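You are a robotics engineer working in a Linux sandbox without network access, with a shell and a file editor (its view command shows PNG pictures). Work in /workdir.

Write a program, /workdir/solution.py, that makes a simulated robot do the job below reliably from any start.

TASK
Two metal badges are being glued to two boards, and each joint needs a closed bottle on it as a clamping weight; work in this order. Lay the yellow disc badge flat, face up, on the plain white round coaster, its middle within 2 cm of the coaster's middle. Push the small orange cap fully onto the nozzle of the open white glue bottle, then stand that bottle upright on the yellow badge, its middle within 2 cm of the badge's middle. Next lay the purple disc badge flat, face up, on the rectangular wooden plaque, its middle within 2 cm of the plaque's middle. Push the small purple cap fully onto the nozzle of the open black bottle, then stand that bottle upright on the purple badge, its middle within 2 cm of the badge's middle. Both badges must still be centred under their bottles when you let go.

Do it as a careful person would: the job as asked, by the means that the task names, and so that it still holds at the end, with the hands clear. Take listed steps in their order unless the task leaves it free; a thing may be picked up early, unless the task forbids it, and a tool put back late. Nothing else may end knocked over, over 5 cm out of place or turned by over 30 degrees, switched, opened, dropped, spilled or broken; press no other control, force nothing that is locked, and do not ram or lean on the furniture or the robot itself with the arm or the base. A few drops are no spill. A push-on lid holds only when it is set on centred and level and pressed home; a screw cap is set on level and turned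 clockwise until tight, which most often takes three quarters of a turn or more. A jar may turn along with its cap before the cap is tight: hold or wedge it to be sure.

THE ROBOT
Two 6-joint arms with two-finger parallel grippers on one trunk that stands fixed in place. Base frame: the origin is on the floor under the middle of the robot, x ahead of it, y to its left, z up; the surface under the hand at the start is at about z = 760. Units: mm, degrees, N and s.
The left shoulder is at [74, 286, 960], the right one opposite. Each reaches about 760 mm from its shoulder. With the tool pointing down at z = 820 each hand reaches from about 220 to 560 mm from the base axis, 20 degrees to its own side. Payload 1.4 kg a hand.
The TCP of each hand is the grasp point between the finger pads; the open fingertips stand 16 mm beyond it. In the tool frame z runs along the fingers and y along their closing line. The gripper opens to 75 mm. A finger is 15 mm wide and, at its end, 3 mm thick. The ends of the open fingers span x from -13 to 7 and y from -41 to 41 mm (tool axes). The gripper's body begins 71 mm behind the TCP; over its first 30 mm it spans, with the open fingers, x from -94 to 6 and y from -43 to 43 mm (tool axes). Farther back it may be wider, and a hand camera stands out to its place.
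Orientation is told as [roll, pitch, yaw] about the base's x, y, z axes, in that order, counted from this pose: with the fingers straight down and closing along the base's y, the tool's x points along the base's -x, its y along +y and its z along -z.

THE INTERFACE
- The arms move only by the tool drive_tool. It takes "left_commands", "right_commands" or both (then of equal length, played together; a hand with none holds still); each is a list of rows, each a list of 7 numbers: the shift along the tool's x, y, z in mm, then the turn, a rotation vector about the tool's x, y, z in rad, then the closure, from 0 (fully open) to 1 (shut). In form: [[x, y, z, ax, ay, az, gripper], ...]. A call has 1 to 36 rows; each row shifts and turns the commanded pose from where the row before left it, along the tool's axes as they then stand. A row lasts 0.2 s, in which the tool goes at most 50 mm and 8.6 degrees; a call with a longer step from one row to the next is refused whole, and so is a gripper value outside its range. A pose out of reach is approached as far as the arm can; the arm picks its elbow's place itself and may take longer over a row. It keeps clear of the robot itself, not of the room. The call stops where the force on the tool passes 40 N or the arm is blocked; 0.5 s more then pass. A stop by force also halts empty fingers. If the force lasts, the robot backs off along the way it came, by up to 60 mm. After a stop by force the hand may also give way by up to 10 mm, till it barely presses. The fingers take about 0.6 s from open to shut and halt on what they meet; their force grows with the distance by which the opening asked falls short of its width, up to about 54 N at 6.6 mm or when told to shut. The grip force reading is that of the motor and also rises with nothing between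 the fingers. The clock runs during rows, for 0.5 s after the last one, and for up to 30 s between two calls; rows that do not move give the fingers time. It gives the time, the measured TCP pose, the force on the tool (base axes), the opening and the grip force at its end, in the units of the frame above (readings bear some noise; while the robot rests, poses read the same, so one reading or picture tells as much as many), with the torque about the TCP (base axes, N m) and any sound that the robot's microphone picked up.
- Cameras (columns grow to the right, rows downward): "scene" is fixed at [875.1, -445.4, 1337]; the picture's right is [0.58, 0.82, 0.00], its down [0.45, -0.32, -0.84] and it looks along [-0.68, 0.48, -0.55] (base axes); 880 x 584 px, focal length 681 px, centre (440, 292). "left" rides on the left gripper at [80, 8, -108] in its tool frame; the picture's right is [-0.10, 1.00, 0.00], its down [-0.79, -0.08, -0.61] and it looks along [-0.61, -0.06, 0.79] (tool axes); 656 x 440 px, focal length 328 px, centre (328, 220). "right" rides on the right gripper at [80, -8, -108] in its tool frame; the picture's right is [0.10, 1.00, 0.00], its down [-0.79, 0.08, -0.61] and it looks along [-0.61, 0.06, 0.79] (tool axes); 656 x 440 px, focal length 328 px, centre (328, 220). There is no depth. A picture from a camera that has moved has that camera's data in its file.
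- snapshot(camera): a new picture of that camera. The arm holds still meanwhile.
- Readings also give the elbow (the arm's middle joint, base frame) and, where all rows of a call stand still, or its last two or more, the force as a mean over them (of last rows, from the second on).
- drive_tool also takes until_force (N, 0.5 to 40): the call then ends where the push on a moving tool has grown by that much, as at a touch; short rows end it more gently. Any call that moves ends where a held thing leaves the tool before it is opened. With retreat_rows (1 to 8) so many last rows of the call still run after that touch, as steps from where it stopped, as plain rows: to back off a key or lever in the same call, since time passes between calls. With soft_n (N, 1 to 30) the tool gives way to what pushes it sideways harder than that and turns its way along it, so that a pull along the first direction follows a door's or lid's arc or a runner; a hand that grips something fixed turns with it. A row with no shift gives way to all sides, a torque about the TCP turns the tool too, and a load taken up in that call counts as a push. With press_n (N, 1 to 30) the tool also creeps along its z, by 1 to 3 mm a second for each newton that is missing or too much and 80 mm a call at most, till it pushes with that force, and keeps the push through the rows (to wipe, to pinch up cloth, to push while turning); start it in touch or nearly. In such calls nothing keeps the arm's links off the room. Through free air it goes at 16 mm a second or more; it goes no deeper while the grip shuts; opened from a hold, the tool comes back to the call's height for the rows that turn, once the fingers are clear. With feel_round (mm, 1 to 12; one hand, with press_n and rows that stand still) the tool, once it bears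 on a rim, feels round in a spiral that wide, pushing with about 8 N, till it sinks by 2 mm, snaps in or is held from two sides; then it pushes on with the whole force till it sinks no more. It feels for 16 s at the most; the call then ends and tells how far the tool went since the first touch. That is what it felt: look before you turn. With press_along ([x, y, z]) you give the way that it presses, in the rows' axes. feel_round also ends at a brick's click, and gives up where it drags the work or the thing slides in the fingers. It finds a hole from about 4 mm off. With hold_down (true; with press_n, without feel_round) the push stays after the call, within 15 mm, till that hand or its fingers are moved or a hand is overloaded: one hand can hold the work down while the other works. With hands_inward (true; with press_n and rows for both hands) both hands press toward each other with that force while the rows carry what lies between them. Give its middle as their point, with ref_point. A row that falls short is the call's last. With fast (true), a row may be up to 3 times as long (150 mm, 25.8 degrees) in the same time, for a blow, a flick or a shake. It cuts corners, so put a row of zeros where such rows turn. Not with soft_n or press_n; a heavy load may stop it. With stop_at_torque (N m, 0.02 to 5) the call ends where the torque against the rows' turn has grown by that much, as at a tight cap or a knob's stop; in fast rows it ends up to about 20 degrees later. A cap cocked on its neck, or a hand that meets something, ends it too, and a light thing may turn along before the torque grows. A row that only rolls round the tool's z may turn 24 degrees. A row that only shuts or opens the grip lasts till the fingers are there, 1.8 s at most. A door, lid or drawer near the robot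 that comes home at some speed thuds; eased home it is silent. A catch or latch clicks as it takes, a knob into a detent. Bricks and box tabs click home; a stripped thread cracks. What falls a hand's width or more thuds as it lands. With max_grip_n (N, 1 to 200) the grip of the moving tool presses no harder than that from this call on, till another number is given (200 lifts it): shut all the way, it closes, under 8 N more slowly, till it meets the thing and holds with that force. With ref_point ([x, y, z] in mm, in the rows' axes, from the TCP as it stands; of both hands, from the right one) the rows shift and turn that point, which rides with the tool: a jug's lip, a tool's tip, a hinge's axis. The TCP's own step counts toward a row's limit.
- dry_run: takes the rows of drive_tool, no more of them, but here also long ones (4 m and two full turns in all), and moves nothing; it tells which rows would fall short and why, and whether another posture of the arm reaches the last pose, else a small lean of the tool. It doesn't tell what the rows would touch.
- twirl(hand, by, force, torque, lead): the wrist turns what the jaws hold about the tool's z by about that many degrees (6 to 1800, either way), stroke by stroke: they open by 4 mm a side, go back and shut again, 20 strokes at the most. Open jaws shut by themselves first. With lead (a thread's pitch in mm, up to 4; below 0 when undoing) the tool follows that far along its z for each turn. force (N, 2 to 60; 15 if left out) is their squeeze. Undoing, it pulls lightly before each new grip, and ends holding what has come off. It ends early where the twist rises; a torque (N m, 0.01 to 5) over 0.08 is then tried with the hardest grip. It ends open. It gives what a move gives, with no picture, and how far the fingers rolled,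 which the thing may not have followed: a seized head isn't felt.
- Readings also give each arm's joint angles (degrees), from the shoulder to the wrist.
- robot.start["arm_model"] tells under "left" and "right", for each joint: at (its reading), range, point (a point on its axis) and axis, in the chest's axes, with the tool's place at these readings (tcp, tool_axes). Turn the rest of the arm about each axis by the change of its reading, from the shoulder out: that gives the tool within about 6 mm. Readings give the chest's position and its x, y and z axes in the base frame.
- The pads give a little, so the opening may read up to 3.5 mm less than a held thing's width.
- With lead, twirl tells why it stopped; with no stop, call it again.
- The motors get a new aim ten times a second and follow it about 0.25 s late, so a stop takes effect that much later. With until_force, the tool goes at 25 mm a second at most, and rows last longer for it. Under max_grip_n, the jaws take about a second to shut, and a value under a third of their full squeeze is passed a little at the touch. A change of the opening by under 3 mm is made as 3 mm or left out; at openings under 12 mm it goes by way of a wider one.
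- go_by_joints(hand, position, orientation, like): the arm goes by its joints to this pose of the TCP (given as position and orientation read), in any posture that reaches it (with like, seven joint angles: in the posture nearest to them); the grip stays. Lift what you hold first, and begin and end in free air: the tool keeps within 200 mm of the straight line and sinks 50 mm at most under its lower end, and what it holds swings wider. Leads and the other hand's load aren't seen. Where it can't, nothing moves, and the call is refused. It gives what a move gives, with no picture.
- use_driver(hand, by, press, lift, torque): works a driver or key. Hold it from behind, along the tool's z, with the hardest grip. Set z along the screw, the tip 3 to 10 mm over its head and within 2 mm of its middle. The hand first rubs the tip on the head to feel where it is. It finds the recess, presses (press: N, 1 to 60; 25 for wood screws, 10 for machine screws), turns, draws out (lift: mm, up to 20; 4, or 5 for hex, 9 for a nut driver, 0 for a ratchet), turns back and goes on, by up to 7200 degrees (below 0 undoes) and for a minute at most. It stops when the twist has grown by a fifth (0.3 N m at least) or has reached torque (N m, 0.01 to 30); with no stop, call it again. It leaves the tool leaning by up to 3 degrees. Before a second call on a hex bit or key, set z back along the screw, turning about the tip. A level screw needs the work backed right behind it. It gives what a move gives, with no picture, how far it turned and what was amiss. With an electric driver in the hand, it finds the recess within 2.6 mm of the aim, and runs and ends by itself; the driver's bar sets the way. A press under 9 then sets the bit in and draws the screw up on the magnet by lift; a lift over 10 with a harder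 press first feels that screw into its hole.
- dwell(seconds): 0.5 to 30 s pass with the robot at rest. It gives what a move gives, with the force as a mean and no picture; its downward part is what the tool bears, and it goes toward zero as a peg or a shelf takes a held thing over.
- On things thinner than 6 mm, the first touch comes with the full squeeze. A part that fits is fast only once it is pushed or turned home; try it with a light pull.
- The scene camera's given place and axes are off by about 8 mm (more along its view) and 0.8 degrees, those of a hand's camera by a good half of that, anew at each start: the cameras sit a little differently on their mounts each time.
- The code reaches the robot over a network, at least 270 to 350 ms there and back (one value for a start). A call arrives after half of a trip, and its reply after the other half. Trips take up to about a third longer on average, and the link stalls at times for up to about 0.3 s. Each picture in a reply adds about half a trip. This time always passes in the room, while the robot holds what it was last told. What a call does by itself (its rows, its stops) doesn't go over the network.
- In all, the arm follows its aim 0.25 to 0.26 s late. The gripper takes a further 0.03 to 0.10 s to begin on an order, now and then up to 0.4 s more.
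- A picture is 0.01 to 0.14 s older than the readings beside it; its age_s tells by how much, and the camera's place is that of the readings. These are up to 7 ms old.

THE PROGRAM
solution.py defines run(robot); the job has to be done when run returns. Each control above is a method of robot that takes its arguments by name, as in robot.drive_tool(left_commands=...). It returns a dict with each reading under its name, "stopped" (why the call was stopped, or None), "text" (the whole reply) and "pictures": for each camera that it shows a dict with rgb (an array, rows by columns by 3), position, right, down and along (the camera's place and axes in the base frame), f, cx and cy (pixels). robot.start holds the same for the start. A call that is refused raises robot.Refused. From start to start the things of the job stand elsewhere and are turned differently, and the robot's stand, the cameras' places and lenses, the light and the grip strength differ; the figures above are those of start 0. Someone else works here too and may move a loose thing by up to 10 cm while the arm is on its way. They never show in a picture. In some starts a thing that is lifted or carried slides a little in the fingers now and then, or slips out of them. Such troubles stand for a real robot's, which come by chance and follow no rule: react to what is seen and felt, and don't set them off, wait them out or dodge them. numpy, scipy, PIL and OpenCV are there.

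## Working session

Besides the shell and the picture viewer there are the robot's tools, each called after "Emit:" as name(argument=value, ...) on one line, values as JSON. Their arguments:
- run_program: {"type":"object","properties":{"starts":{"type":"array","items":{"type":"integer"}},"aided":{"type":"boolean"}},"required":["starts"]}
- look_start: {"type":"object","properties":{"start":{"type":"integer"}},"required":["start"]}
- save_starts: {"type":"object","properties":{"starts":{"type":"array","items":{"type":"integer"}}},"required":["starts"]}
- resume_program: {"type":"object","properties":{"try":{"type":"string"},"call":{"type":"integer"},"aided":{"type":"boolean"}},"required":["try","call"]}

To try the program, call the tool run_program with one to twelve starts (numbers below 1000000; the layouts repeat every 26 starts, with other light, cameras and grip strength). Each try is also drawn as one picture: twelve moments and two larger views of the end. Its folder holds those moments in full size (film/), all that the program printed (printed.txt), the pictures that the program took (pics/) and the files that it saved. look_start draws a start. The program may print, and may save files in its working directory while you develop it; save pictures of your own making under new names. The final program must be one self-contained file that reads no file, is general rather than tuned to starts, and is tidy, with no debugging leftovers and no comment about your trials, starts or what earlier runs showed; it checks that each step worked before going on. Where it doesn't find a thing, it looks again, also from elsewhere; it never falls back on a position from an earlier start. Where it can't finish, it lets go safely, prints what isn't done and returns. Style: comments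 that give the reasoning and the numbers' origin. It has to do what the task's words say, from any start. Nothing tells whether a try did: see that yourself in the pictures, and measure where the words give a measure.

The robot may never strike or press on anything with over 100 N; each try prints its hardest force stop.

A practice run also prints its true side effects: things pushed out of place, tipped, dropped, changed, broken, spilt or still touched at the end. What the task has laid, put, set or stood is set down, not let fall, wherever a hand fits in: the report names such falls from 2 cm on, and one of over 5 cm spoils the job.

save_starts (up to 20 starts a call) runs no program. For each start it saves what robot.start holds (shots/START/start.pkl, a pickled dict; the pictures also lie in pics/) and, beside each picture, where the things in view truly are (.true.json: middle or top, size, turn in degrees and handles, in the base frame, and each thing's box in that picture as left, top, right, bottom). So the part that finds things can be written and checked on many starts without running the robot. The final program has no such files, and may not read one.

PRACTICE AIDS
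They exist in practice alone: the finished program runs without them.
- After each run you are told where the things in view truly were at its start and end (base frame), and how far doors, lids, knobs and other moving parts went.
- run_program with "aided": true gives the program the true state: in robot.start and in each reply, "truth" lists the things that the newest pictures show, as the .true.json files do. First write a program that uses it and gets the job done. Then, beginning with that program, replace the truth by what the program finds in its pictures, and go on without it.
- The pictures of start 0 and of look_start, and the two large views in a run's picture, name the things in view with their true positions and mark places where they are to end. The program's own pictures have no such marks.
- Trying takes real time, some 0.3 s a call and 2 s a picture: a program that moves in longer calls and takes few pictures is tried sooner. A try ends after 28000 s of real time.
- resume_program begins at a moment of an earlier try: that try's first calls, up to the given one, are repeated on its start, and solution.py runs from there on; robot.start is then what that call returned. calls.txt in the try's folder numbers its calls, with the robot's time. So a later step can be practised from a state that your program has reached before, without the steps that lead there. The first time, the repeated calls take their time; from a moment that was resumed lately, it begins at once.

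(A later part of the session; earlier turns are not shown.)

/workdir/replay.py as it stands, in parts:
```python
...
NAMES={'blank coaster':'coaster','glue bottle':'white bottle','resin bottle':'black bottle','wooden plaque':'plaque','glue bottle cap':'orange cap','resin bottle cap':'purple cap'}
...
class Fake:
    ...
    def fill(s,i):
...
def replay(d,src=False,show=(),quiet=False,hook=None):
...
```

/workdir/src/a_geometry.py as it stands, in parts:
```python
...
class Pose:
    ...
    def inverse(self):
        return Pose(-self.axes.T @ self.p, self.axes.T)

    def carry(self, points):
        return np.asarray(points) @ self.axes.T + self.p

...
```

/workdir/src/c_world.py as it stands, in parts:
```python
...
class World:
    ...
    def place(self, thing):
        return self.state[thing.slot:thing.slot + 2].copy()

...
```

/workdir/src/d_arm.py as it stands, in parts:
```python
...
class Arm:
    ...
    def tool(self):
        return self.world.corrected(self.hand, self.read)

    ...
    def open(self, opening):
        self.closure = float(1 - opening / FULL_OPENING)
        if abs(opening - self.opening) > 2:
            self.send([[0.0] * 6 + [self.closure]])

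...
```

View /workdir/pics/v.png

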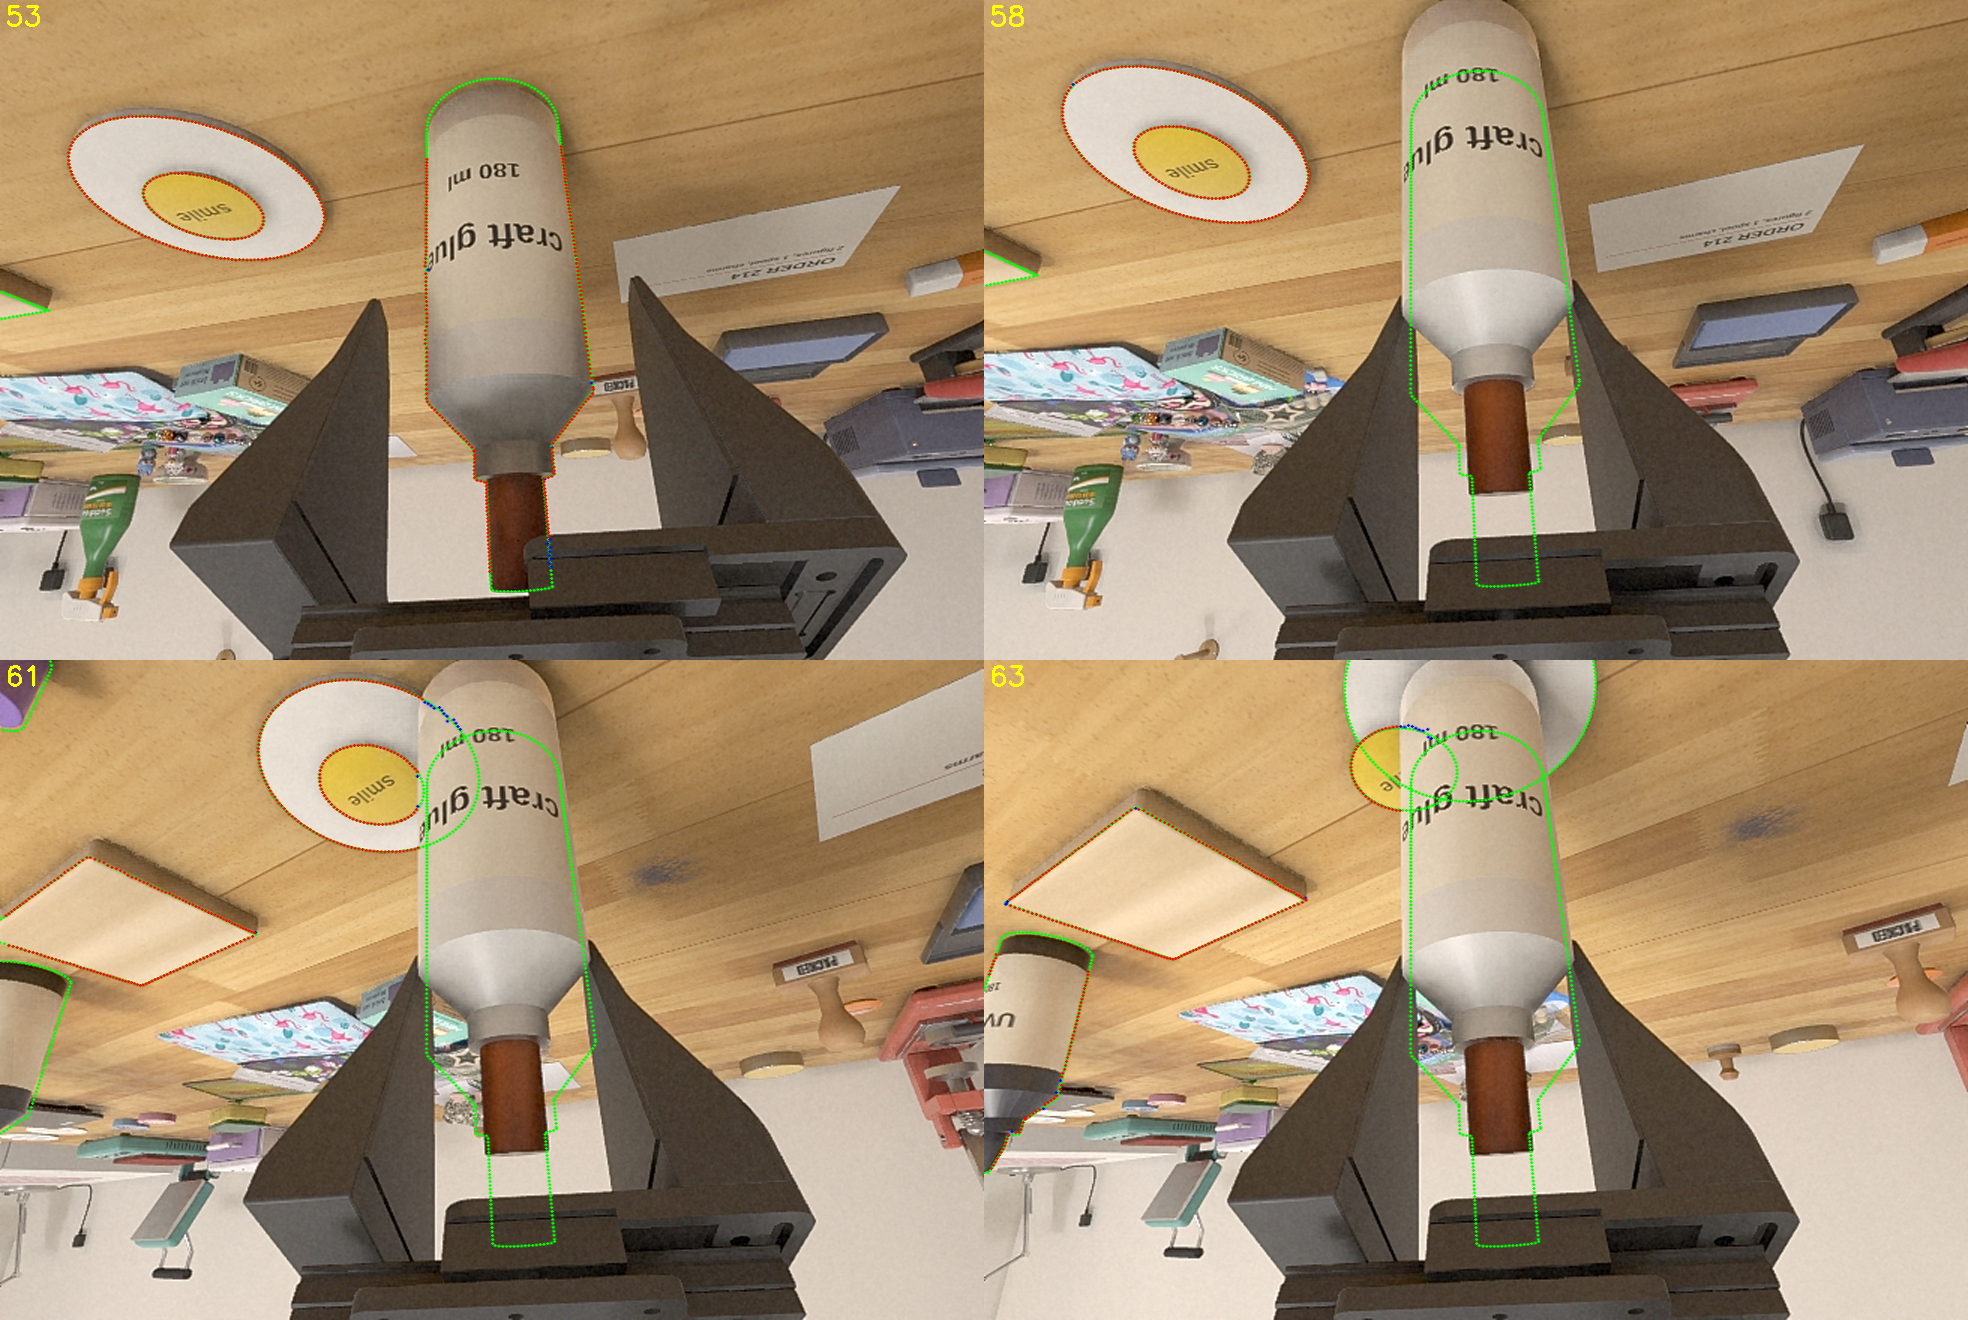

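```bash
cd /workdir; python3 replay.py 12:9 | cut -c1-250 > /tmp/r9.txt;  sed -n '48,100p' /tmp/r9.txt | cut -c1-210; grep -n "ybe\|MOVED\|UNKNOWN" /tmp/r9.txt | sed -n '12,30p' | cut -c1-200
```

```text
 43 l t66 n1 push_on/relax tcp [448.  253.6 906. ] went [ 0.  -0.   0.1] F [-1.1  0.5 -1.8] w 15.1
 44 l t68 n1 push_on/open tcp [448.1 253.6 906. ] went [0.1 0.  0. ] F [-0.3  0.4 -0.8] w 45.1
 45 l t70 n5 push_on/move tcp [437.7 254.9 955.5] miss [-0.5  0.2 -0.5] [ 0.  -0.2  0. ] F [ 0.2  0.2 -2.5] w 45.1
 46 LOOK left push_on/see err [-2.3  2.8  1.2 -2.2 -1.2  3.7] wbe[-0.3  3.5] ybe[2.  3.9] cr[1.7 3.4] pe[4.3 3.7] 
Bringing the white bottle to the yellow badge.
 47 l t72 n1 take/open tcp [436.9 255.1 958.1] went [0.1 0.3 2.5] F [-1.9  0.3 -2.5] w 75.0
 48 l t74 n5 take/travel/move tcp [378.8 261.5 873.8] miss [ 1.7 -0.6  2.2] [ 0.1 -0.2 -0.1] F [ 5.5 -1.1  0.4] w 75.0
 49 LOOK left take/see err [-1.7  0.7  2.5 -2.7 -0.9  2.9] wbe[-0.3  3.4] ybe[2.3 3.9] cr[2.3 3.2] 
 50 l t76 n6 take/move tcp [440.3 254.4 846.2] miss [-1.4  0.  -0.5] [ 0.1  0.1 -0. ] F [-3.7  0.9  0. ] w 75.0
 51 LOOK left take/see err [-1.3  2.5  2.6 -2.8 -0.9  2.9] wbe[-0.3  3.4] ybe[2.5 3.7] cr[2.4 3.1] 
 52 l t78 n1 take/relax tcp [440.1 254.3 845.9] went [-0.2 -0.4  0.2] F [ 5.7 -0.4 -0.8] w 75.0
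 53 l t81 n3 take/shut tcp [440.  254.8 845.7] went [-0.1  0.5 -0.2] F [-0.1 -0.  -0.2] w 47.2
 54 l t83 n6 take/move tcp [438.6 254.2 867.3] miss [-1.4 -0.5 -0.4] [ 0.1  0.4 -0.1] F [ 4.  -0.4 -3.4] w 47.2
 55 LOOK left take err [-1.6  2.1  2.4 -2.7 -0.8  2.8] ybe[2.6 3.7] cr[2.5 3.1]  HELD err [-0.8  3.9  0.4] tilt true 1 est 0.3 fit [-0.1 -0.8 -0. ] sup 0.89 seen 0.69 sc 0.32 0.41 [ 2. -4. -2.]
 56 LOOK scene  err [ 8.9 10.8  2.3 -0.1  0.3  0.2] bbe[7.  4.2] pcp[3.5 1.1] ybe[2.6 3.5] pbe[5.9 2.3] cr[2.3 3.1] pe[4.9 3.5] 
 57 l t87 n7 set_down/travel/move tcp [451.5 188.8 879. ] miss [-1.5  1.2 -1.9] [0.2 0.4 0.3] F [-4.5  1.7 -2.7] w 47.2
 58 LOOK left set_down/see err [-1.   4.4  3.  -2.2 -0.3  3.3] ybe[2.7 3.8] cr[2.3 3.3] pe[4.8 3.9]  HELD err [0.2 4.3 0.6] tilt true 1 est 0.6 fit [-0.3 -0.9  0.1] sup 0.87 seen 0.69 sc 0.23 0.23 [0. 0. 0.]
 59 l t90 n8 set_down/move tcp [444.5 138.2 861.4] miss [-0.1  1.  -1.5] [ 0.3  0.6 -0.1] F [ 2.7 -2.6  0.9] w 47.2
 60 LOOK left set_down err [-0.1  2.1  1.8 -2.3 -0.1  2.9] cr[2.8 3.1] pe[5.3 3.9]  HELD err [2.  3.2 0. ] tilt true 2 est 0.7 fit [-0.2 -0.8  0.1] sup 0.87 seen 0.69 sc 0.18 0.18 [0. 0. 0.]
 61 l t92 n2 set_down/lower/move tcp [446.6 135.8 856.1] miss [ 1.5 -1.2  2.4] [0.1 0.2 0. ] F [ 1.2 -1.2  1.3] w 47.2
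 62 l t94 n2 set_down/relax tcp [446.3 134.9 856.2] went [-0.3 -0.9  0.1] F [ 0.6 -1.2 -0.2] w 47.2
 63 l t95 n1 set_down/open tcp [445.7 135.8 856.2] went [-0.6  0.9 -0. ] F [-2.3  0.5 -0.5] w 75.0
 64 l t97 n6 set_down/move tcp [387.9 159.8 883. ] miss [ 2.  -1.5  1.8] [-0.2 -0.5 -0.1] F [ 3.3 -1.4 -0.3] w 75.0
 65 LOOK left set_down err [ 0.4  1.2  2.2 -2.5 -0.   3. ] wbe[3.  2.7] bbe[7.5 4.5] pcp[3.7 1.2] pbe[6.6 2.5] cr[3.1 2.8] pe[5.5 2.6] 
Bringing the purple badge to the plaque.
 66 l t101 n9 take/park/go_to_outlook/travel/move tcp [ 286.3  405.9 1020.7] miss [-0.4  0.3  0.7] [ 0.4 -0.   0.1] F [-1.8 -2.5 -1. ] w 75.0
 67 r t102 n1 take/open tcp [ 291.1 -410.5 1020.5] went [ 1.5 -1.7  1.1] F [-1.9  1.  -1.2] w 70.0
 68 r t105 n11 take/travel/move tcp [ 346.6 -122.9  821.2] miss [-0.5  0.5 -0.4] [-0.1  0.1 -0. ] F [-4.4 -3.7  1.2] w 70.0
 69 LOOK right take/see err [ 6.4 -5.3 -3.8  0.7  4.2 -1.7] pcp[3.3 1.1] pbe[6.6 2.1] pe[4.4 2.8] 
 70 r t108 n4 take/move tcp [ 355.3 -118.7  779.8] miss [-0.3 -0.1 -0.9] [-0.1  0.3  0. ] F [-1.1 -1.5  2.4] w 70.0
 71 LOOK right take/see err [ 6.  -6.  -4.1  0.7  4.2 -1.7] pcp[3.  0.7] pbe[6.4 1.7] pe[3.6 2.4] 
 72 r t109 n2 take/lower/move tcp [ 355.3 -118.9  776.8] miss [0.  0.1 2.1] [ 0.1  0.3 -0.1] F [-1.4 -0.1  4.2] w 70.0
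 73 r t111 n2 take/relax tcp [ 356.1 -119.5  777.4] went [ 0.8 -0.6  0.6] F [-0.1  0.5 -1. ] w 70.0
 74 r t114 n3 take/shut tcp [ 356.1 -119.2  777.3] went [ 0.   0.3 -0. ] F [ 0.  -0.1  0.3] w 36.9
 75 r t116 n4 take/move tcp [ 356.4 -120.2  798.4] miss [ 0.3 -1.  -1. ] [ 0.  -0.  -0.1] F [ 0.1  1.8 -2.7] w 36.9
 76 LOOK right take err [ 4.8 -5.4 -4.2  0.6  4.1 -1.6] pcp[3.1 0.6]  HELD err [6.1 1.6 0.2] tilt true 1 est 0.7 fit [-0.2 -0.6 -0.6] sup 1.00 seen 0.71 sc 1.00 1.00 [0. 0. 0.]
 77 LOOK scene  err [ 7.2 10.3  2.4 -0.1  0.3  0.1] wbe[2.2 2.4] bbe[6.  3.7] cr[1.9 2.6] pe[4.3 3. ] 
 78 r t120 n10 set_down/travel/move tcp [453.4 -68.  814.6] miss [-0.5 -0.6 -1.1] [-0.3 -0.   0.2] F [-8.  -4.6  0.7] w 36.9
 79 LOOK right set_down/see err [ 2.  -5.6 -5.4  0.8  3.9 -1.5] cr[0.8 2. ] pe[3.1 2. ]  HELD err [ 3.8  2.4 -0.7] tilt true 1 est 0.4 fit [-0.4 -0.4 -0.2] sup 1.00 seen 0.71 sc 1.00 1.00 [0. 0. 0.]
 80 r t123 n3 set_down/move tcp [453.4 -69.4 798.3] miss [ 0.9 -0.9  0.3] [-0.   0.  -0.4] F [-0.6  1.4  1.9] w 36.9
 81 LOOK right set_down err [ 2.  -5.3 -5.1  0.9  3.9 -1.6] cr[0.6 1.8] pe[2.8 1.9]  HELD err [ 3.9  2.3 -1. ] tilt true 1 est 0.2 fit [-0.4 -0.7 -0.2] sup 1.00 seen 0.71 sc 1.00 1.00 [0. 0. 0.]
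 82 r t125 n3 set_down/lower/move tcp [451.4 -68.2 790.9] miss [-0.8  0.4  1.8] [-0.1  0.2 -0.1] F [1.7 0.8 2. ] w 36.9
 83 r t126 n1 set_down/lower/move tcp [451.6 -68.7 790.7] miss [-0.5 -0.1  3.6] [-0.1  0.2 -0.2] F [ 0.4 -0.1  4.5] w 36.9
 84 r t128 n3 set_down/relax tcp [451.6 -68.9 791.4] went [-0.1 -0.2  0.7] F [-0.2  0.3  0.3] w 36.9
 85 r t129 n1 set_down/open tcp [451.7 -68.9 791.4] went [ 0.1 -0.  -0. ] F [ 0.6  0.  -0.1] w 44.9
 86 r t131 n4 set_down/move tcp [443.1 -74.6 835.9] miss [ 0.1 -0.6 -0.5] [-0.1  0.2  0.1] F [ 0.4 -0.1 -2.9] w 44.9
 87 LOOK right set_down err [ 2.3 -6.2 -5.7  0.8  4.  -1.8] pbe[3.1 2. ] cr[0.4 2. ] pe[2.8 2.1] 
Bringing the purple cap to the black bottle.
 88 r t136 n7 take/travel/move tcp [342.3  62.8 833.3] miss [-0.3 -0.3 -0.3] [-0.1  0.2 -0.2] F [-3.3 -4.6  0.3] w 44.9
 89 LOOK right take/see err [  4.2 -10.5  -8.6  -0.8   3.8  -2.2] pcp[0.9 1.9] cr[0.1 2.2]  UNKNOWN ['white bottle', 'yellow badge']
 90 r t139 n4 take/move tcp [348.9  70.5 783.6] miss [-0.8 -0.3  0. ] [-0.4  0.3 -0.1] F [-3.3 -4.8  1.2] w 44.9
 91 LOOK right take/see err [  3.5 -11.6  -8.2  -0.8   3.9  -2.2] pcp[0.6 1.7] cr[0.1 2.2](0.72)  UNKNOWN ['white bottle', 'yellow badge']
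 92 r t141 n1 take/relax tcp [348.8  69.5 785.7] went [-0.4 -0.4  0.8] F [-3.6 -2.4  0.4] w 44.9
55: 49 LOOK left take/see err [-1.7  0.7  2.5 -2.7 -0.9  2.9] wbe[-0.3  3.4] ybe[2.3 3.9] cr[2.3 3.2] 
57: 51 LOOK left take/see err [-1.3  2.5  2.6 -2.8 -0.9  2.9] wbe[-0.3  3.4] ybe[2.5 3.7] cr[2.4 3.1] 
61: 55 LOOK left take err [-1.6  2.1  2.4 -2.7 -0.8  2.8] ybe[2.6 3.7] cr[2.5 3.1]  HELD err [-0.8  3.9  0.4] tilt true 1 est 0.3 fit [-0.1 -0.8 -0. ] sup 0.89 seen 0.69 sc 0.32 0.41 [ 2. -4. -2.]
62: 56 LOOK scene  err [ 8.9 10.8  2.3 -0.1  0.3  0.2] bbe[7.  4.2] pcp[3.5 1.1] ybe[2.6 3.5] pbe[5.9 2.3] cr[2.3 3.1] pe[4.9 3.5] 
64: 58 LOOK left set_down/see err [-1.   4.4  3.  -2.2 -0.3  3.3] ybe[2.7 3.8] cr[2.3 3.3] pe[4.8 3.9]  HELD err [0.2 4.3 0.6] tilt true 1 est 0.6 fit [-0.3 -0.9  0.1] sup 0.87 seen 0.69 sc 0.23 0.23 
97: 89 LOOK right take/see err [  4.2 -10.5  -8.6  -0.8   3.8  -2.2] pcp[0.9 1.9] cr[0.1 2.2]  UNKNOWN ['white bottle', 'yellow badge']
99: 91 LOOK right take/see err [  3.5 -11.6  -8.2  -0.8   3.9  -2.2] pcp[0.6 1.7] cr[0.1 2.2](0.72)  UNKNOWN ['white bottle', 'yellow badge']
103: 95 LOOK right take err [  3.8 -11.2  -8.1  -0.8   3.9  -2.2]   HELD err [2.1 0.5 0.7] tilt true 0 est 1.2 fit [ 0.1 -0.7 -0.2] sup 1.00 seen 0.50 sc 1.00 1.00 [0. 0. 0.] UNKNOWN ['white bottle', 
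104: 96 LOOK scene  err [ 2.5  9.4  2.5 -0.1  0.3 -0.1] wbe[-0.5 10.1] bbe[2.6 3.2] pbe[1.6 2.4] cr[0. 2.](0.80) pe[1.5 2.6]  UNKNOWN ['yellow badge']
106: 98 LOOK right push_on/see err [-1.7  0.  -3.2  2.1  3.2 -2.3] bbe[0.1 1.6] ybe[ 269.9 -562.4](0.75) pbe[-0.4  1.2] cr[-1.2  1.2] pe[-0.6  1.4]  HELD err [-0.5  1.5  0.3] tilt true 1 est 1.0 fit [
108:100 LOOK right push_on/see err [-1.8  0.1 -2.4  2.1  3.2 -2.4] bbe[0.2 1.7] ybe[ 270.3 -563.8](0.75) pbe[-0.6  1.2] pe[-0.8  1.3]  HELD err [-0.7  1.8  0.4] tilt true 2 est 0.4 fit [-0.  -1.3 -0.1
113:105 LOOK right push_on err [-1.7 -1.2 -2.2  2.1  3.2 -2.5] bbe[0.2 1.8] ybe[ 270.6 -563.8](0.71) pbe[-0.6  1.3] pe[-0.8  1.4]  HELD err [-1.4  1.6  0.7] tilt true 2 est 0.8 fit [ 0.2 -0.8 -0.2] su
121:113 LOOK right push_on/see err [-1.6 -1.5 -3.   2.1  3.3 -2.6] bbe[-0.3  1.5] ybe[ 270.8 -564. ](0.63) pbe[-0.7  1.2] cr[-1.2  1.1] pe[-0.9  1.3] 
124:116 LOOK left move_aside/take/see err [-0.3 -1.4 -4.  -3.4 -0.6  1.9] MOVED ['white bottle'] wbe[ 2.  -2.1] bbe[-1.4  1.4] pbe[-1.6  1.9] cr[-1.5 -0.8] pe[-1.3  1. ] 
```

View /workdir/runs/012_start9/film.png

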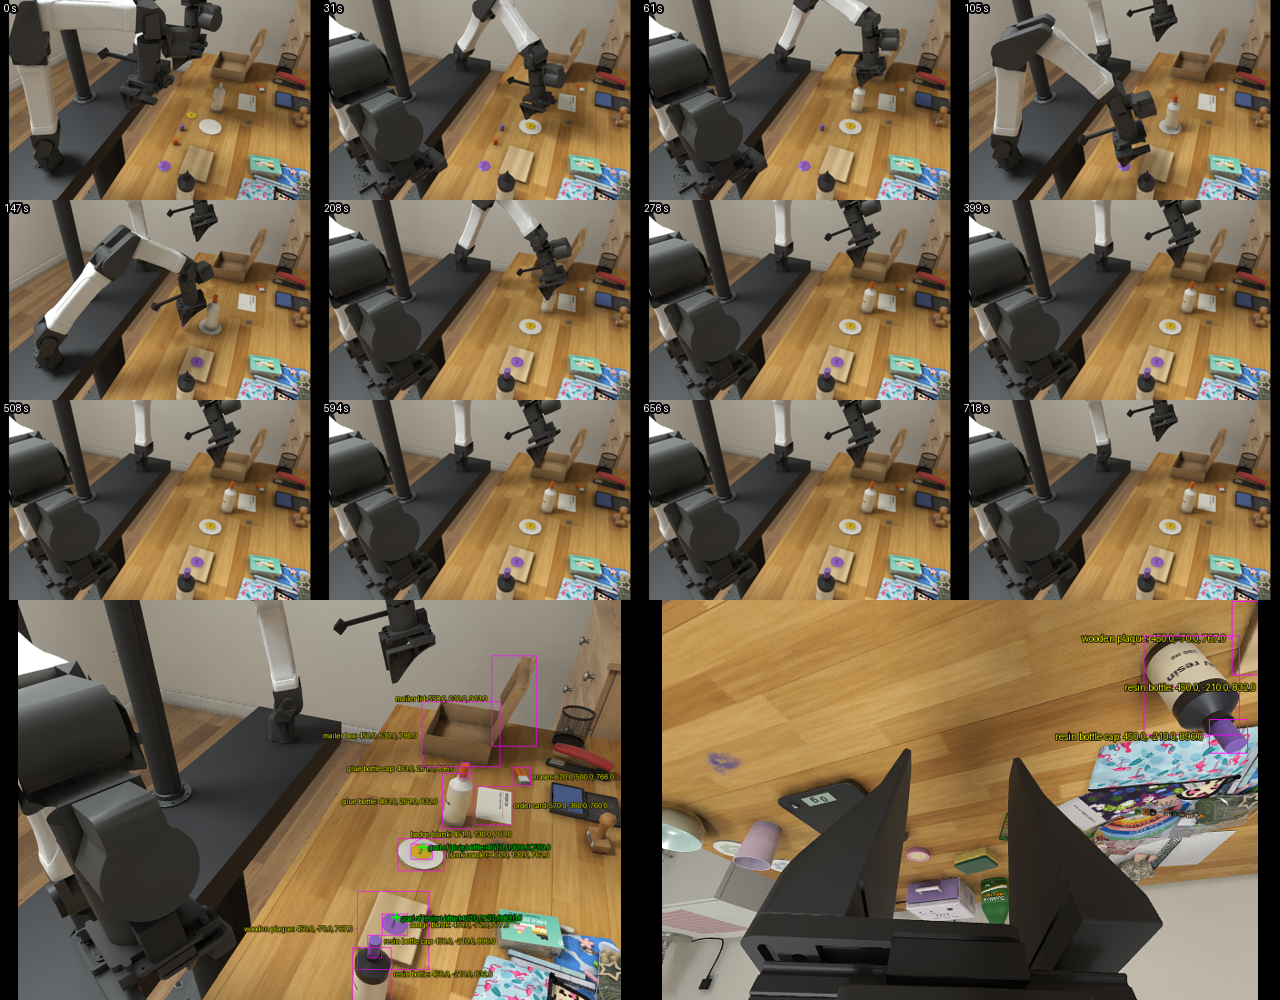

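```bash
cd /workdir; python3 replay.py 12:9 -q 87 89 96 98 >/dev/null; cp pics/v.png pics/v9.png; python3 replay.py 12:11 | cut -c1-230 > /tmp/r11.txt; grep -n "^13[0-9]\|^14[0-9]\|^15[0-3]\|Setb" /tmp/r11.txt | cut -c1-220
```

```text
139:130 LOOK left take err [ -6.9  17.2 -13.7   4.    1.8   0.2]   HELD err [-9.8 -6.2 27.5] tilt true 2 est 0.9 fit [ 4.5  2.2 -2. ] sup 0.54 seen 0.72 sc 0.19 0.39 [ 2.  0. -2.]
140:131 LOOK scene  err [-15.7   2.4  -4.3  -0.2   0.7   0.1] wbe[-14.8   0.2] pbe[-15.3   0.4] cr[-14.9  -0.3] pe[-15.5   0.5] 
141:132 l t204 n8 set_down/travel/move tcp [389.    0.1 890.8] miss [-0.2 -0.7 -2.9] [ 0.3  0.  -0.2] F [ 2.5 -3.7 -1.9] w 47.0
142:133 LOOK left set_down/see err [ -8.6  15.  -11.7   3.6   2.4   0.2]   HELD err [-7.6 -3.9 27.3] tilt true 2 est 0.4 fit [1.1 0.2 0.1] sup 0.38 seen 0.71 sc 0.44 0.44 [0. 0. 0.]
143:134 LOOK left set_down/see err [ -8.6  15.  -11.7   3.6   2.4   0.2]   HELD err [-7.6 -4.8 27.4] tilt true 2 est 0.4 fit [1.2 0.1 0.1] sup 0.39 seen 0.71 sc 0.44 0.44 [0. 0. 0.]
144:Setback: the purple badge is not where it was.
145:135 LOOK left recover err [ -8.6  15.  -11.7   3.6   2.4   0.2]   HELD err [-7.5 -4.7 27.4] tilt true 2 est 0.4 fit [ 1.1 -0.2  0.5] sup 0.36 seen 0.72 sc 0.43 0.43 [0. 0. 0.] UNKNOWN ['purple badge']
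146:136 LOOK scene  err [-15.8   2.4  -4.4  -0.2   0.7   0.1] MOVED ['plaque'] wbe[-14.8   0.3] pbe[-14.9   1. ] cr[-14.9  -0.3] pe[-15.8   0.6] 
148:137 LOOK scene  err [-15.8   2.3  -4.4  -0.2   0.7   0. ] wbe[-14.9   0.3] pbe[-14.9   1. ] cr[-14.9  -0.3] pe[-15.8   0.6] 
149:138 l t209 n4 set_down/travel/move tcp [390.   25.8 892. ] miss [-1.2 -0.4 -1.7] [ 0.2  0.1 -0.1] F [ 3.  -3.7 -0.6] w 47.0
150:139 LOOK left set_down/see err [-10.2  14.8 -13.4   3.7   2.9   0.2] pbe[-14.6   0.8]  HELD err [-8.3 -3.5 25.6] tilt true 1 est 0.6 fit [ 0.7 -0.4 -1.1] sup 0.37 seen 0.69 sc 0.33 0.33 [0. 0. 0.]
151:140 l t212 n8 set_down/move tcp [435.1  57.  886.4] miss [ 6.4 -4.4 10.7] [-1.2 -1.8 -0.1] F [0.3 1.  2.8] w 47.0
152:141 LOOK left set_down err [-11.4  13.  -13.9   3.2   3.3   0.2]   HELD err [-8.6 -4.4 23.2] tilt true 3 est 2.1 fit [ 4.6  0.3 -2.9] sup 0.46 seen 0.71 sc 0.24 0.38 [0. 4. 0.]
153:142 l t215 n7 set_down/settle/move tcp [438.3  54.3 886.6] miss [ 9.6 -7.1 11. ] [-2.3 -3.5 -0.1] F [ 2.6 -2.1  5.8] w 47.0
154:143 l t217 n6 set_down/settle/move tcp [431.3  59.8 887.4] miss [ 2.6 -1.6 11.8] [-2.2 -3.4  0. ] F [ 2.5 -2.2  3.8] w 47.0
155:144 l t220 n6 set_down/settle/move tcp [431.4  60.6 887.6] miss [ 2.6 -0.9 12. ] [-2.4 -3.4 -0. ] F [ 1.8 -2.5  4.1] w 47.0
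156:145 l t222 n6 set_down/settle/move tcp [431.7  60.4 887.6] miss [ 3.  -1.1 12. ] [-2.4 -3.5 -0. ] F [ 2.8 -2.5  4.6] w 47.0
157:146 l t224 n6 set_down/lower/move tcp [438.   56.  885.9] miss [ 9.3 -5.5 19.3] [-3.8 -5.6  0. ] F [-2.7  0.7  7.2] w 47.0
158:147 l t226 n8 set_down/relax tcp [438.6  54.8 887.9] went [ 0.6 -1.1  1.9] F [-2.7  0.9  1.4] w 47.0
159:148 l t228 n1 set_down/open tcp [438.9  55.2 887.9] went [0.3 0.4 0. ] F [ 0.2 -0.1  0.8] w 75.1
160:149 l t230 n6 set_down/move tcp [384.7  89.7 914.1] miss [ 0.3 -0.9  1.2] [-0.2 -0.3  0.1] F [ 4.5 -1.7 -0.4] w 75.1
161:150 LOOK left set_down err [-11.3  11.7 -14.7   3.4   3.3   0.3] pbe[-15.1   0.6](0.62) pe[-15.9   0.5]  UNKNOWN ['black bottle']
162:151 l t234 n11 look_round/park/go_to_outlook/travel/move tcp [ 285.5  405.9 1018.3] miss [-1.1  0.2 -1.7] [-0.2  0.1  0. ] F [-2.5 -2.9 -3.8] w 75.1
163:152 LOOK scene look_round err [-16.    2.2  -4.5  -0.1   0.7   0. ] wbe[-15.    0.3] bbe[-15.6   1.1] pbe[-14.6   0.5] cr[-14.9  -0.3] pe[-15.8   0.5](0.84) 
164:153 l t238 n11 move_aside/take/travel/move tcp [338.  125.3 873.5] miss [-10.7   9.  -12.2] [ 0.1  0.3 -0. ] F [-4.   1.5 -1.1] w 75.1
```

View /workdir/pics/v9.png

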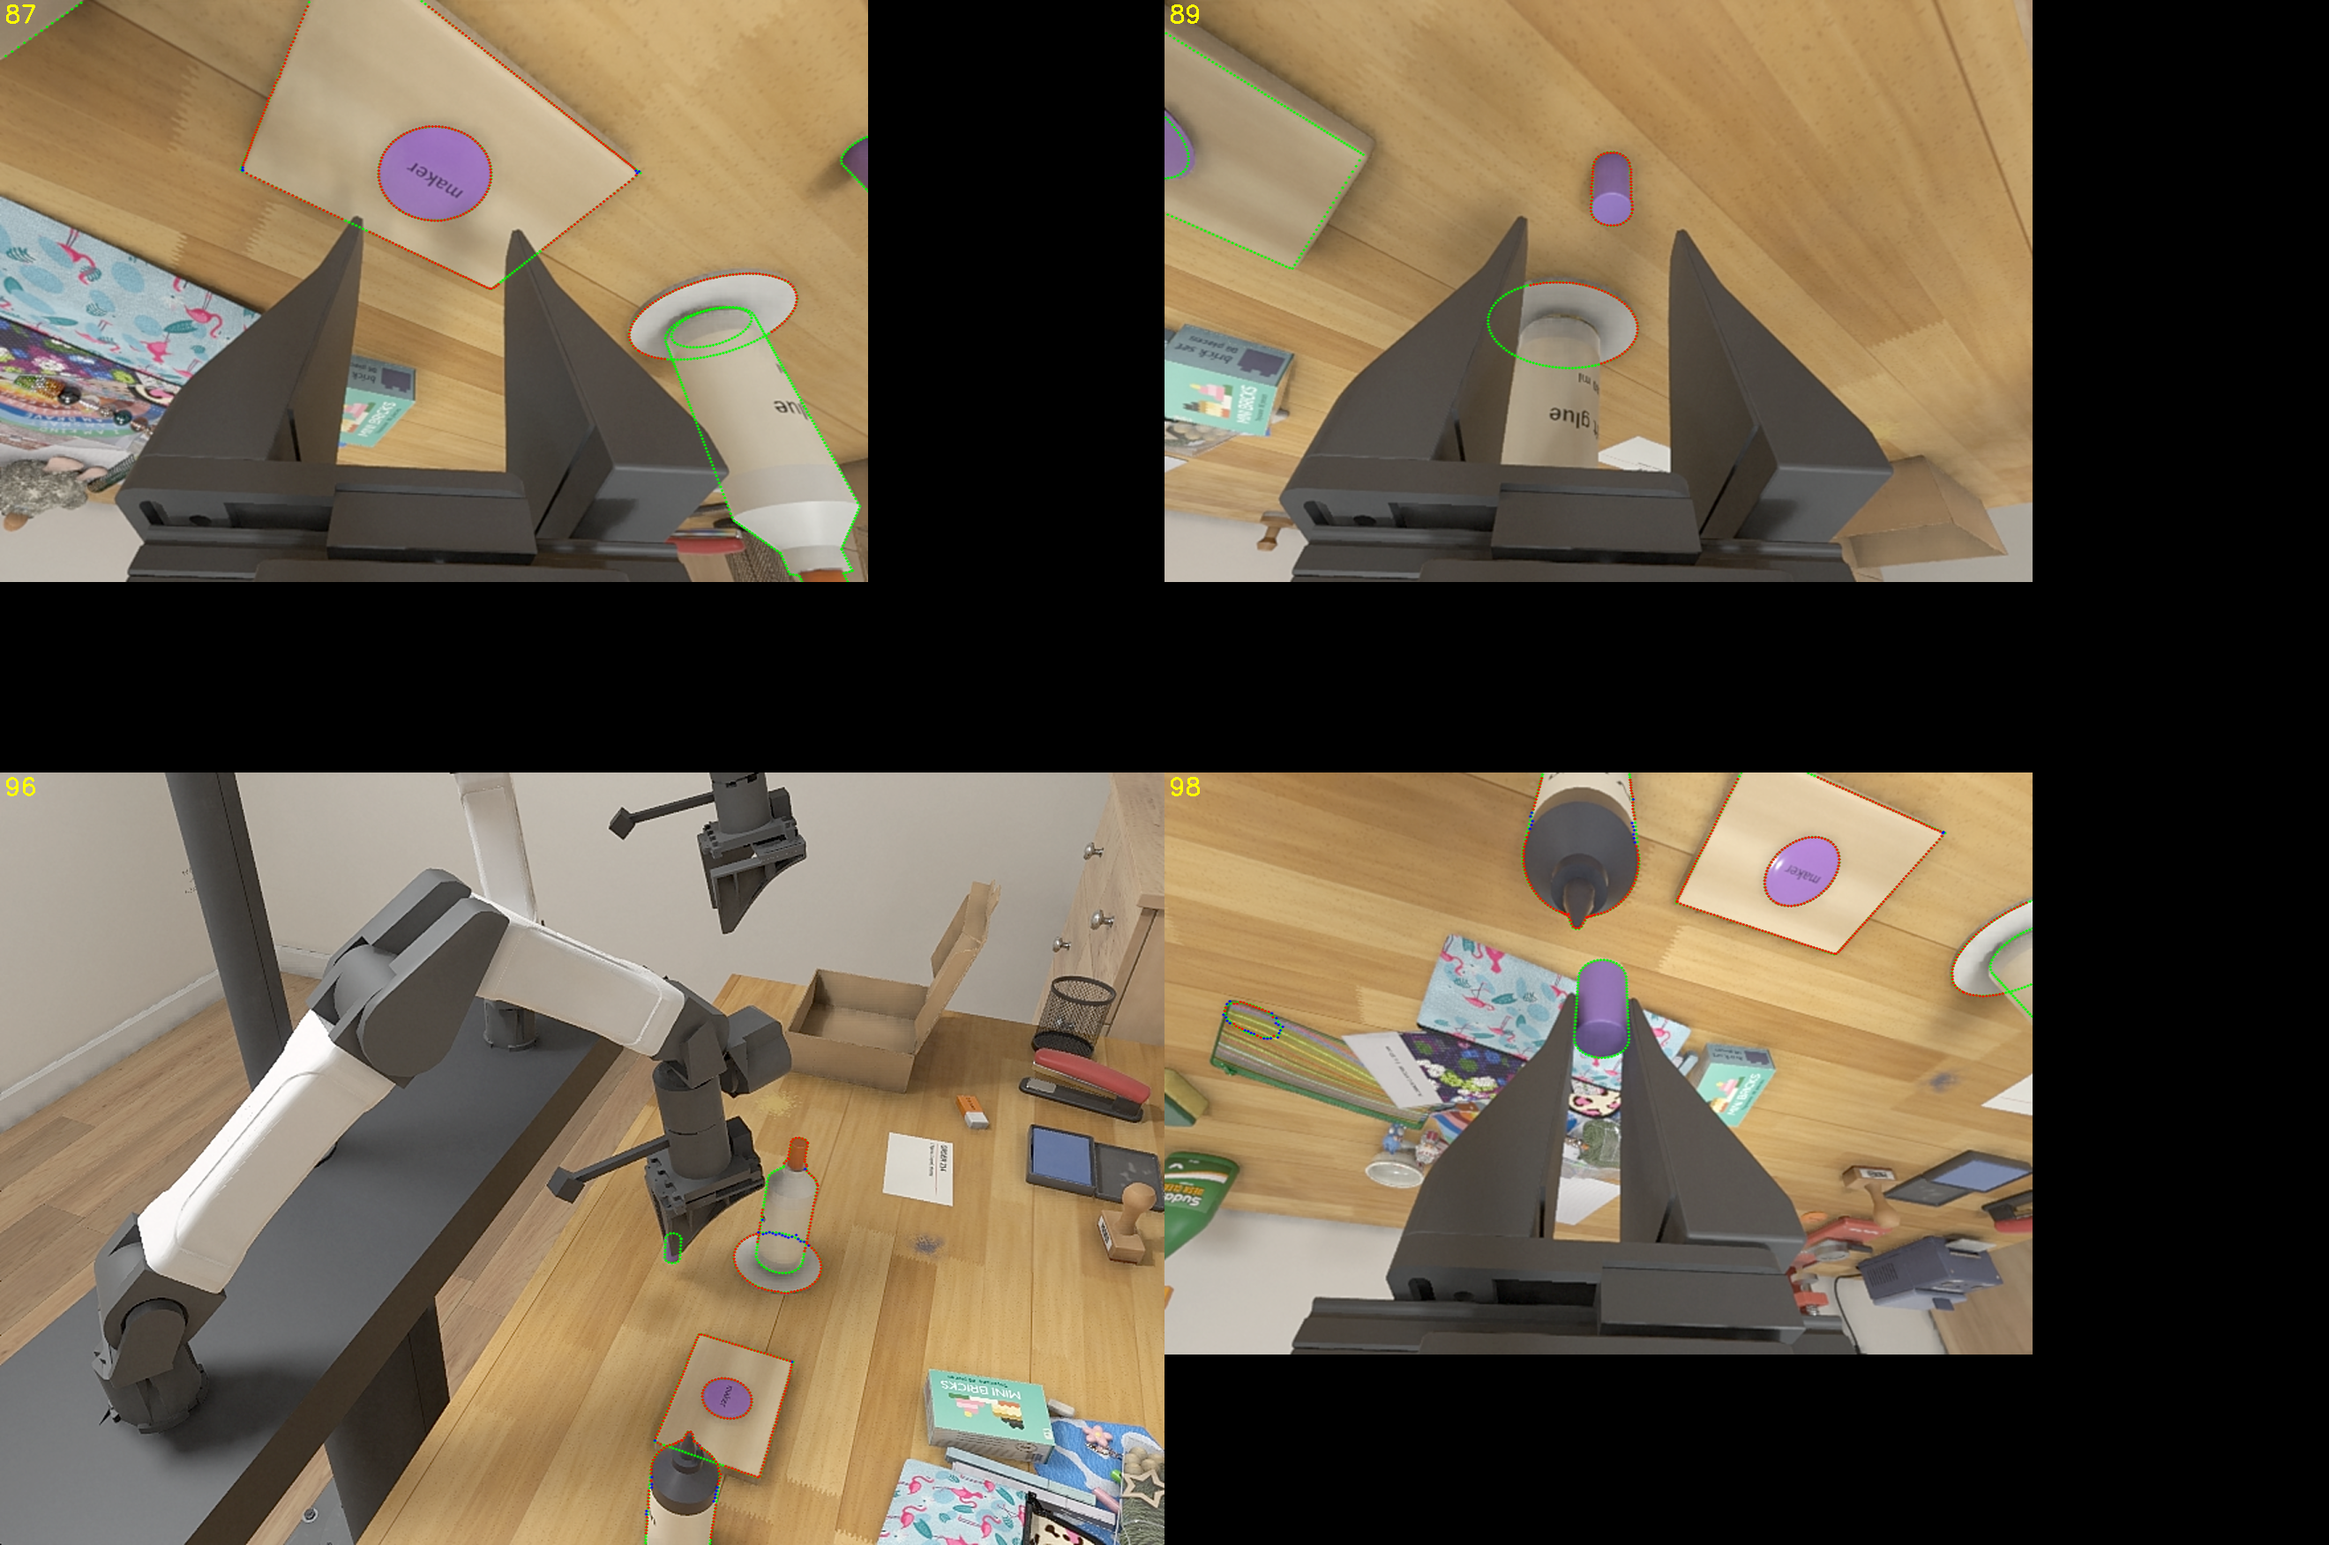

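```bash
cd /workdir; cat > t_slide.py <<'EOF'
"""In aided logs: changes of a held thing's true place relative to the tool (as read)."""
import sys,glob,pickle,numpy as np
from replay import Fake,NAMES
from scipy.spatial.transform import Rotation as R
np.set_printoptions(precision=0,suppress=True,linewidth=200)
for d in sorted(sum((glob.glob('runs/%03d_start%s'%(int(a.split(':')[0]),(a.split(':')+['*'])[1])) for a in sys.argv[1:]),[])):
    F=Fake.__new__(Fake); F.log=pickle.load(open(d+'/log.pkl','rb')); F.truth={}; F.d=d
    held={}
    for i,(n,k,o) in enumerate(F.log):
        if 'refused' in o: continue
        o2=dict(o); o2['pictures']={}; F.log[i]=(n,k,o2); F.fill(i)
        if n!='drive_tool': continue
        h='left' if 'left_commands' in k else 'right'; rows=k[h+'_commands']
        p=np.array(o[h+'_position']); A=R.from_euler('xyz',o[h+'_orientation'],degrees=True).as_matrix()@np.diag([-1,1,-1.])
        if rows[-1][6]<1: held.pop(h,None); continue
        if h not in held:
            w=o[h+'_gripper_width']; kind='cap' if w<20 else 'badge' if w<42 else 'bottle'
            c=[nm for nm in F.truth if kind in nm]
            if not c: continue
            held[h]=[min(c,key=lambda nm:np.linalg.norm(F.truth[nm]['centre']-p)),None,None,None]
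        nm,rel0,p0,t0=held[h]; t=F.truth[nm]
        if t['at']!=i: continue
        rel=A.T@(t['centre']-p)
        if rel0 is not None and (np.linalg.norm(rel-rel0)>(5 if np.linalg.norm(p-p0)<60 else 7) or abs(t['tilt']-t0)>4):
            print(d[5:],nm,'call',i,'rows',len(rows),'slid (tool)',rel-rel0,'(base)',A@(rel-rel0),'hand went',p-p0,'now',np.array(t['centre']),'tilt',t0,'->',t['tilt'],'w',o[h+'_gripper_width'],'grip',o[h+'_gripper_force'],o.get('stopped') or '',o.get('heard') or '')
        held[h]=[nm,rel,p,t['tilt']]
EOF
python3 t_slide.py 10 11 12
```

```text
011_start38 orange cap call 38 rows 22 slid (tool) [-2. -6. -4.] (base) [-1. -6.  5.] hand went [100. 257. 146.] now [548. 145. 943.] tilt 0 -> 0 w 15.3 grip 37.5  
011_start5 orange cap call 33 rows 21 slid (tool) [ 3.  8. -4.] (base) [-1.  9.  4.] hand went [ 92. 254. 145.] now [449. 202. 942.] tilt 1 -> 1 w 15.0 grip 39.5  
012_start10 orange cap call 32 rows 22 slid (tool) [ 2.  8. -2.] (base) [-1.  8.  2.] hand went [ 93. 253. 146.] now [400. 252. 941.] tilt 0 -> 1 w 15.1 grip 36.5  
012_start10 white bottle call 57 rows 5 slid (tool) [21. -1. 14.] (base) [-13.   2. -21.] hand went [-0.  1. 22.] now [387. 253. 832.] tilt 0 -> 1 w 47.0 grip 21.5  
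012_start10 white bottle call 64 rows 7 slid (tool) [ 4. -1. -4.] (base) [-5.  1.  1.] hand went [ 15. -36.  -4.] now [407.  97. 838.] tilt 1 -> 8 w 47.0 grip 21.3  
012_start10 white bottle call 65 rows 9 slid (tool) [ 2. -1. -2.] (base) [-3.  1.  1.] hand went [-8.  0. -0.] now [397.  98. 839.] tilt 8 -> 15 w 47.0 grip 21.6  
012_start10 white bottle call 68 rows 6 slid (tool) [ 1.  0. -4.] (base) [-3.  2.  3.] hand went [10. -5. -3.] now [397.  96. 838.] tilt 20 -> 27 w 47.0 grip 22.4  
012_start11 orange cap call 34 rows 23 slid (tool) [ -5. -17.  -1.] (base) [  7. -16.   2.] hand went [106. 270. 146.] now [450. 344. 942.] tilt 1 -> 2 w 15.1 grip 33.1  
012_start11 purple cap call 104 rows 23 slid (tool) [-7. 10. -0.] (base) [ 2. 11.  4.] hand went [ 102. -283.  142.] now [ 446. -107.  940.] tilt 0 -> 0 w 15.4 grip 33.6  
012_start11 black bottle call 129 rows 5 slid (tool) [21.  0. 19.] (base) [ -4.   5. -27.] hand went [ 1.  1. 30.] now [ 448. -104.  835.] tilt 0 -> 2 w 47.0 grip 25.3  
012_start11 black bottle call 146 rows 6 slid (tool) [ 1.  1. -4.] (base) [-2.  3.  2.] hand went [ 6. -4. -1.] now [450.  58. 849.] tilt 9 -> 14 w 47.0 grip 25.3  
012_start11 purple badge call 185 rows 12 slid (tool) [ 4.  8. -2.] (base) [-9. -3.  0.] hand went [-36. -21.   3.] now [450.  58. 802.] tilt 0 -> 1 w 36.8 grip 19.2  
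012_start12 orange cap call 32 rows 22 slid (tool) [-2. -8. -5.] (base) [-1. -7.  6.] hand went [101. 258. 143.] now [549. 147. 942.] tilt 0 -> 1 w 15.1 grip 37.8  
012_start13 purple cap call 109 rows 23 slid (tool) [-2.  9. -3.] (base) [-0.  9.  3.] hand went [ 103. -279.  144.] now [ 500. -203.  941.] tilt 1 -> 1 w 15.0 grip 35.9  
012_start6 orange cap call 33 rows 23 slid (tool) [ -5. -12.  -2.] (base) [  4. -12.   3.] hand went [104. 265. 144.] now [499. 293. 942.] tilt 0 -> 1 w 15.2 grip 34.3  
012_start8 orange cap call 33 rows 23 slid (tool) [ -5. -12.  -3.] (base) [  3. -12.   4.] hand went [106. 265. 146.] now [449. 246. 943.] tilt 0 -> 1 w 15.2 grip 36.2  
012_start8 purple cap call 103 rows 23 slid (tool) [-3. 10. -2.] (base) [ 0. 10.  4.] hand went [ 100. -284.  142.] now [ 446. -207.  941.] tilt 0 -> 0 w 15.1 grip 36.5  
012_start9 purple cap call 97 rows 23 slid (tool) [-6.  9. -4.] (base) [ 2. 11.  5.] hand went [ 105. -283.  139.] now [ 452. -200.  941.] tilt 0 -> 1 w 15.0 grip 34.5  
```

```bash
cd /workdir; grep "^12[5-9]" /tmp/r11.txt | cut -c1-200; cat > t_held_collect.py <<'EOF'
"""Collect the pictures of held things from aided logs, with the tracked and the true pose in the tool."""
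from replay import *
out=[]
for d in sorted(sum((glob.glob('runs/%03d_start%s'%(int(a.split(':')[0]),(a.split(':')+['*'])[1])) for a in sys.argv[2:]),[])):
    def hook(ns,rig,F,camera,seen,rec):
        arm=rig.arms.get(camera)
        if not (arm and arm.held): return
        h=arm.held; t=F.truth.get(h.name)
        off=np.mean([rig.world.place(x)-F.truth[x.name]['centre'][:2] for x in seen if x.name in F.truth] or [[np.nan]*2],axis=0)
        true=arm.tool.inverse().carry(np.array(t['centre'])+np.r_[off,0]) if t and t['at']==F.i else None
        k=sum(camera in e[2].get('pictures',{}) for e in F.log[:F.i]); f=[x for x in F.files if x.endswith('_'+camera+'.png')][k]
        out.append(dict(d=d,i=F.i,name=h.name,cap=h.cap and h.cap.name,file=f,pic={k:v for k,v in F.log[F.i][2]['pictures'][camera].items()},mount=(arm.mount.p,arm.mount.axes),opening=arm.opening,
            in_hand=(h.in_hand.p,h.in_hand.axes),gripped=(h.gripped.p,h.gripped.axes),true=true,tilt=t and t.get('tilt'),tool=(arm.tool.p,arm.tool.axes)))
    import io,contextlib
    with contextlib.redirect_stdout(io.StringIO()): replay(d,quiet=True,hook=hook)
    print(d,len(out),flush=True)
pickle.dump(out,open(sys.argv[1],'wb'))
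EOF
time python3 t_held_collect.py held1.pkl 11 12:6 12:7 12:8 12:10 12:11 12:12 12:13 2>&1 | tail -3
```

```text
125 l t192 n6 take/move tcp [ 431.2 -105.2  847.9] miss [ 1.7 -0.5  1.2] [-0.1 -0.  -0.1] F [-5.3  5.5 -0.9] w 75.1
126 LOOK left take/see err [ -7.2  17.8 -13.6   4.    1.7   0.2] bbe[-15.   -1.4] 
127 l t194 n2 take/relax tcp [ 432.8 -105.4  849.8] went [ 0.9 -0.9  2.3] F [ 1.4  0.2 -0.3] w 75.1
128 l t197 n3 take/shut tcp [ 432.1 -105.   848.7] went [-0.7  0.4 -1.1] F [-0.3  0.7 -0.1] w 47.3
129 l t200 n5 take/move tcp [ 433.2 -104.9  878.8] miss [1.2 0.1 8.1] [-0.5 -0.6  0.2] F [-2.4  1.2 -3.3] w 47.0
runs/012_start6 205
runs/012_start7 225
runs/012_start8 245
real	3m47.042s
user	3m40.648s
sys	0m3.483s
```

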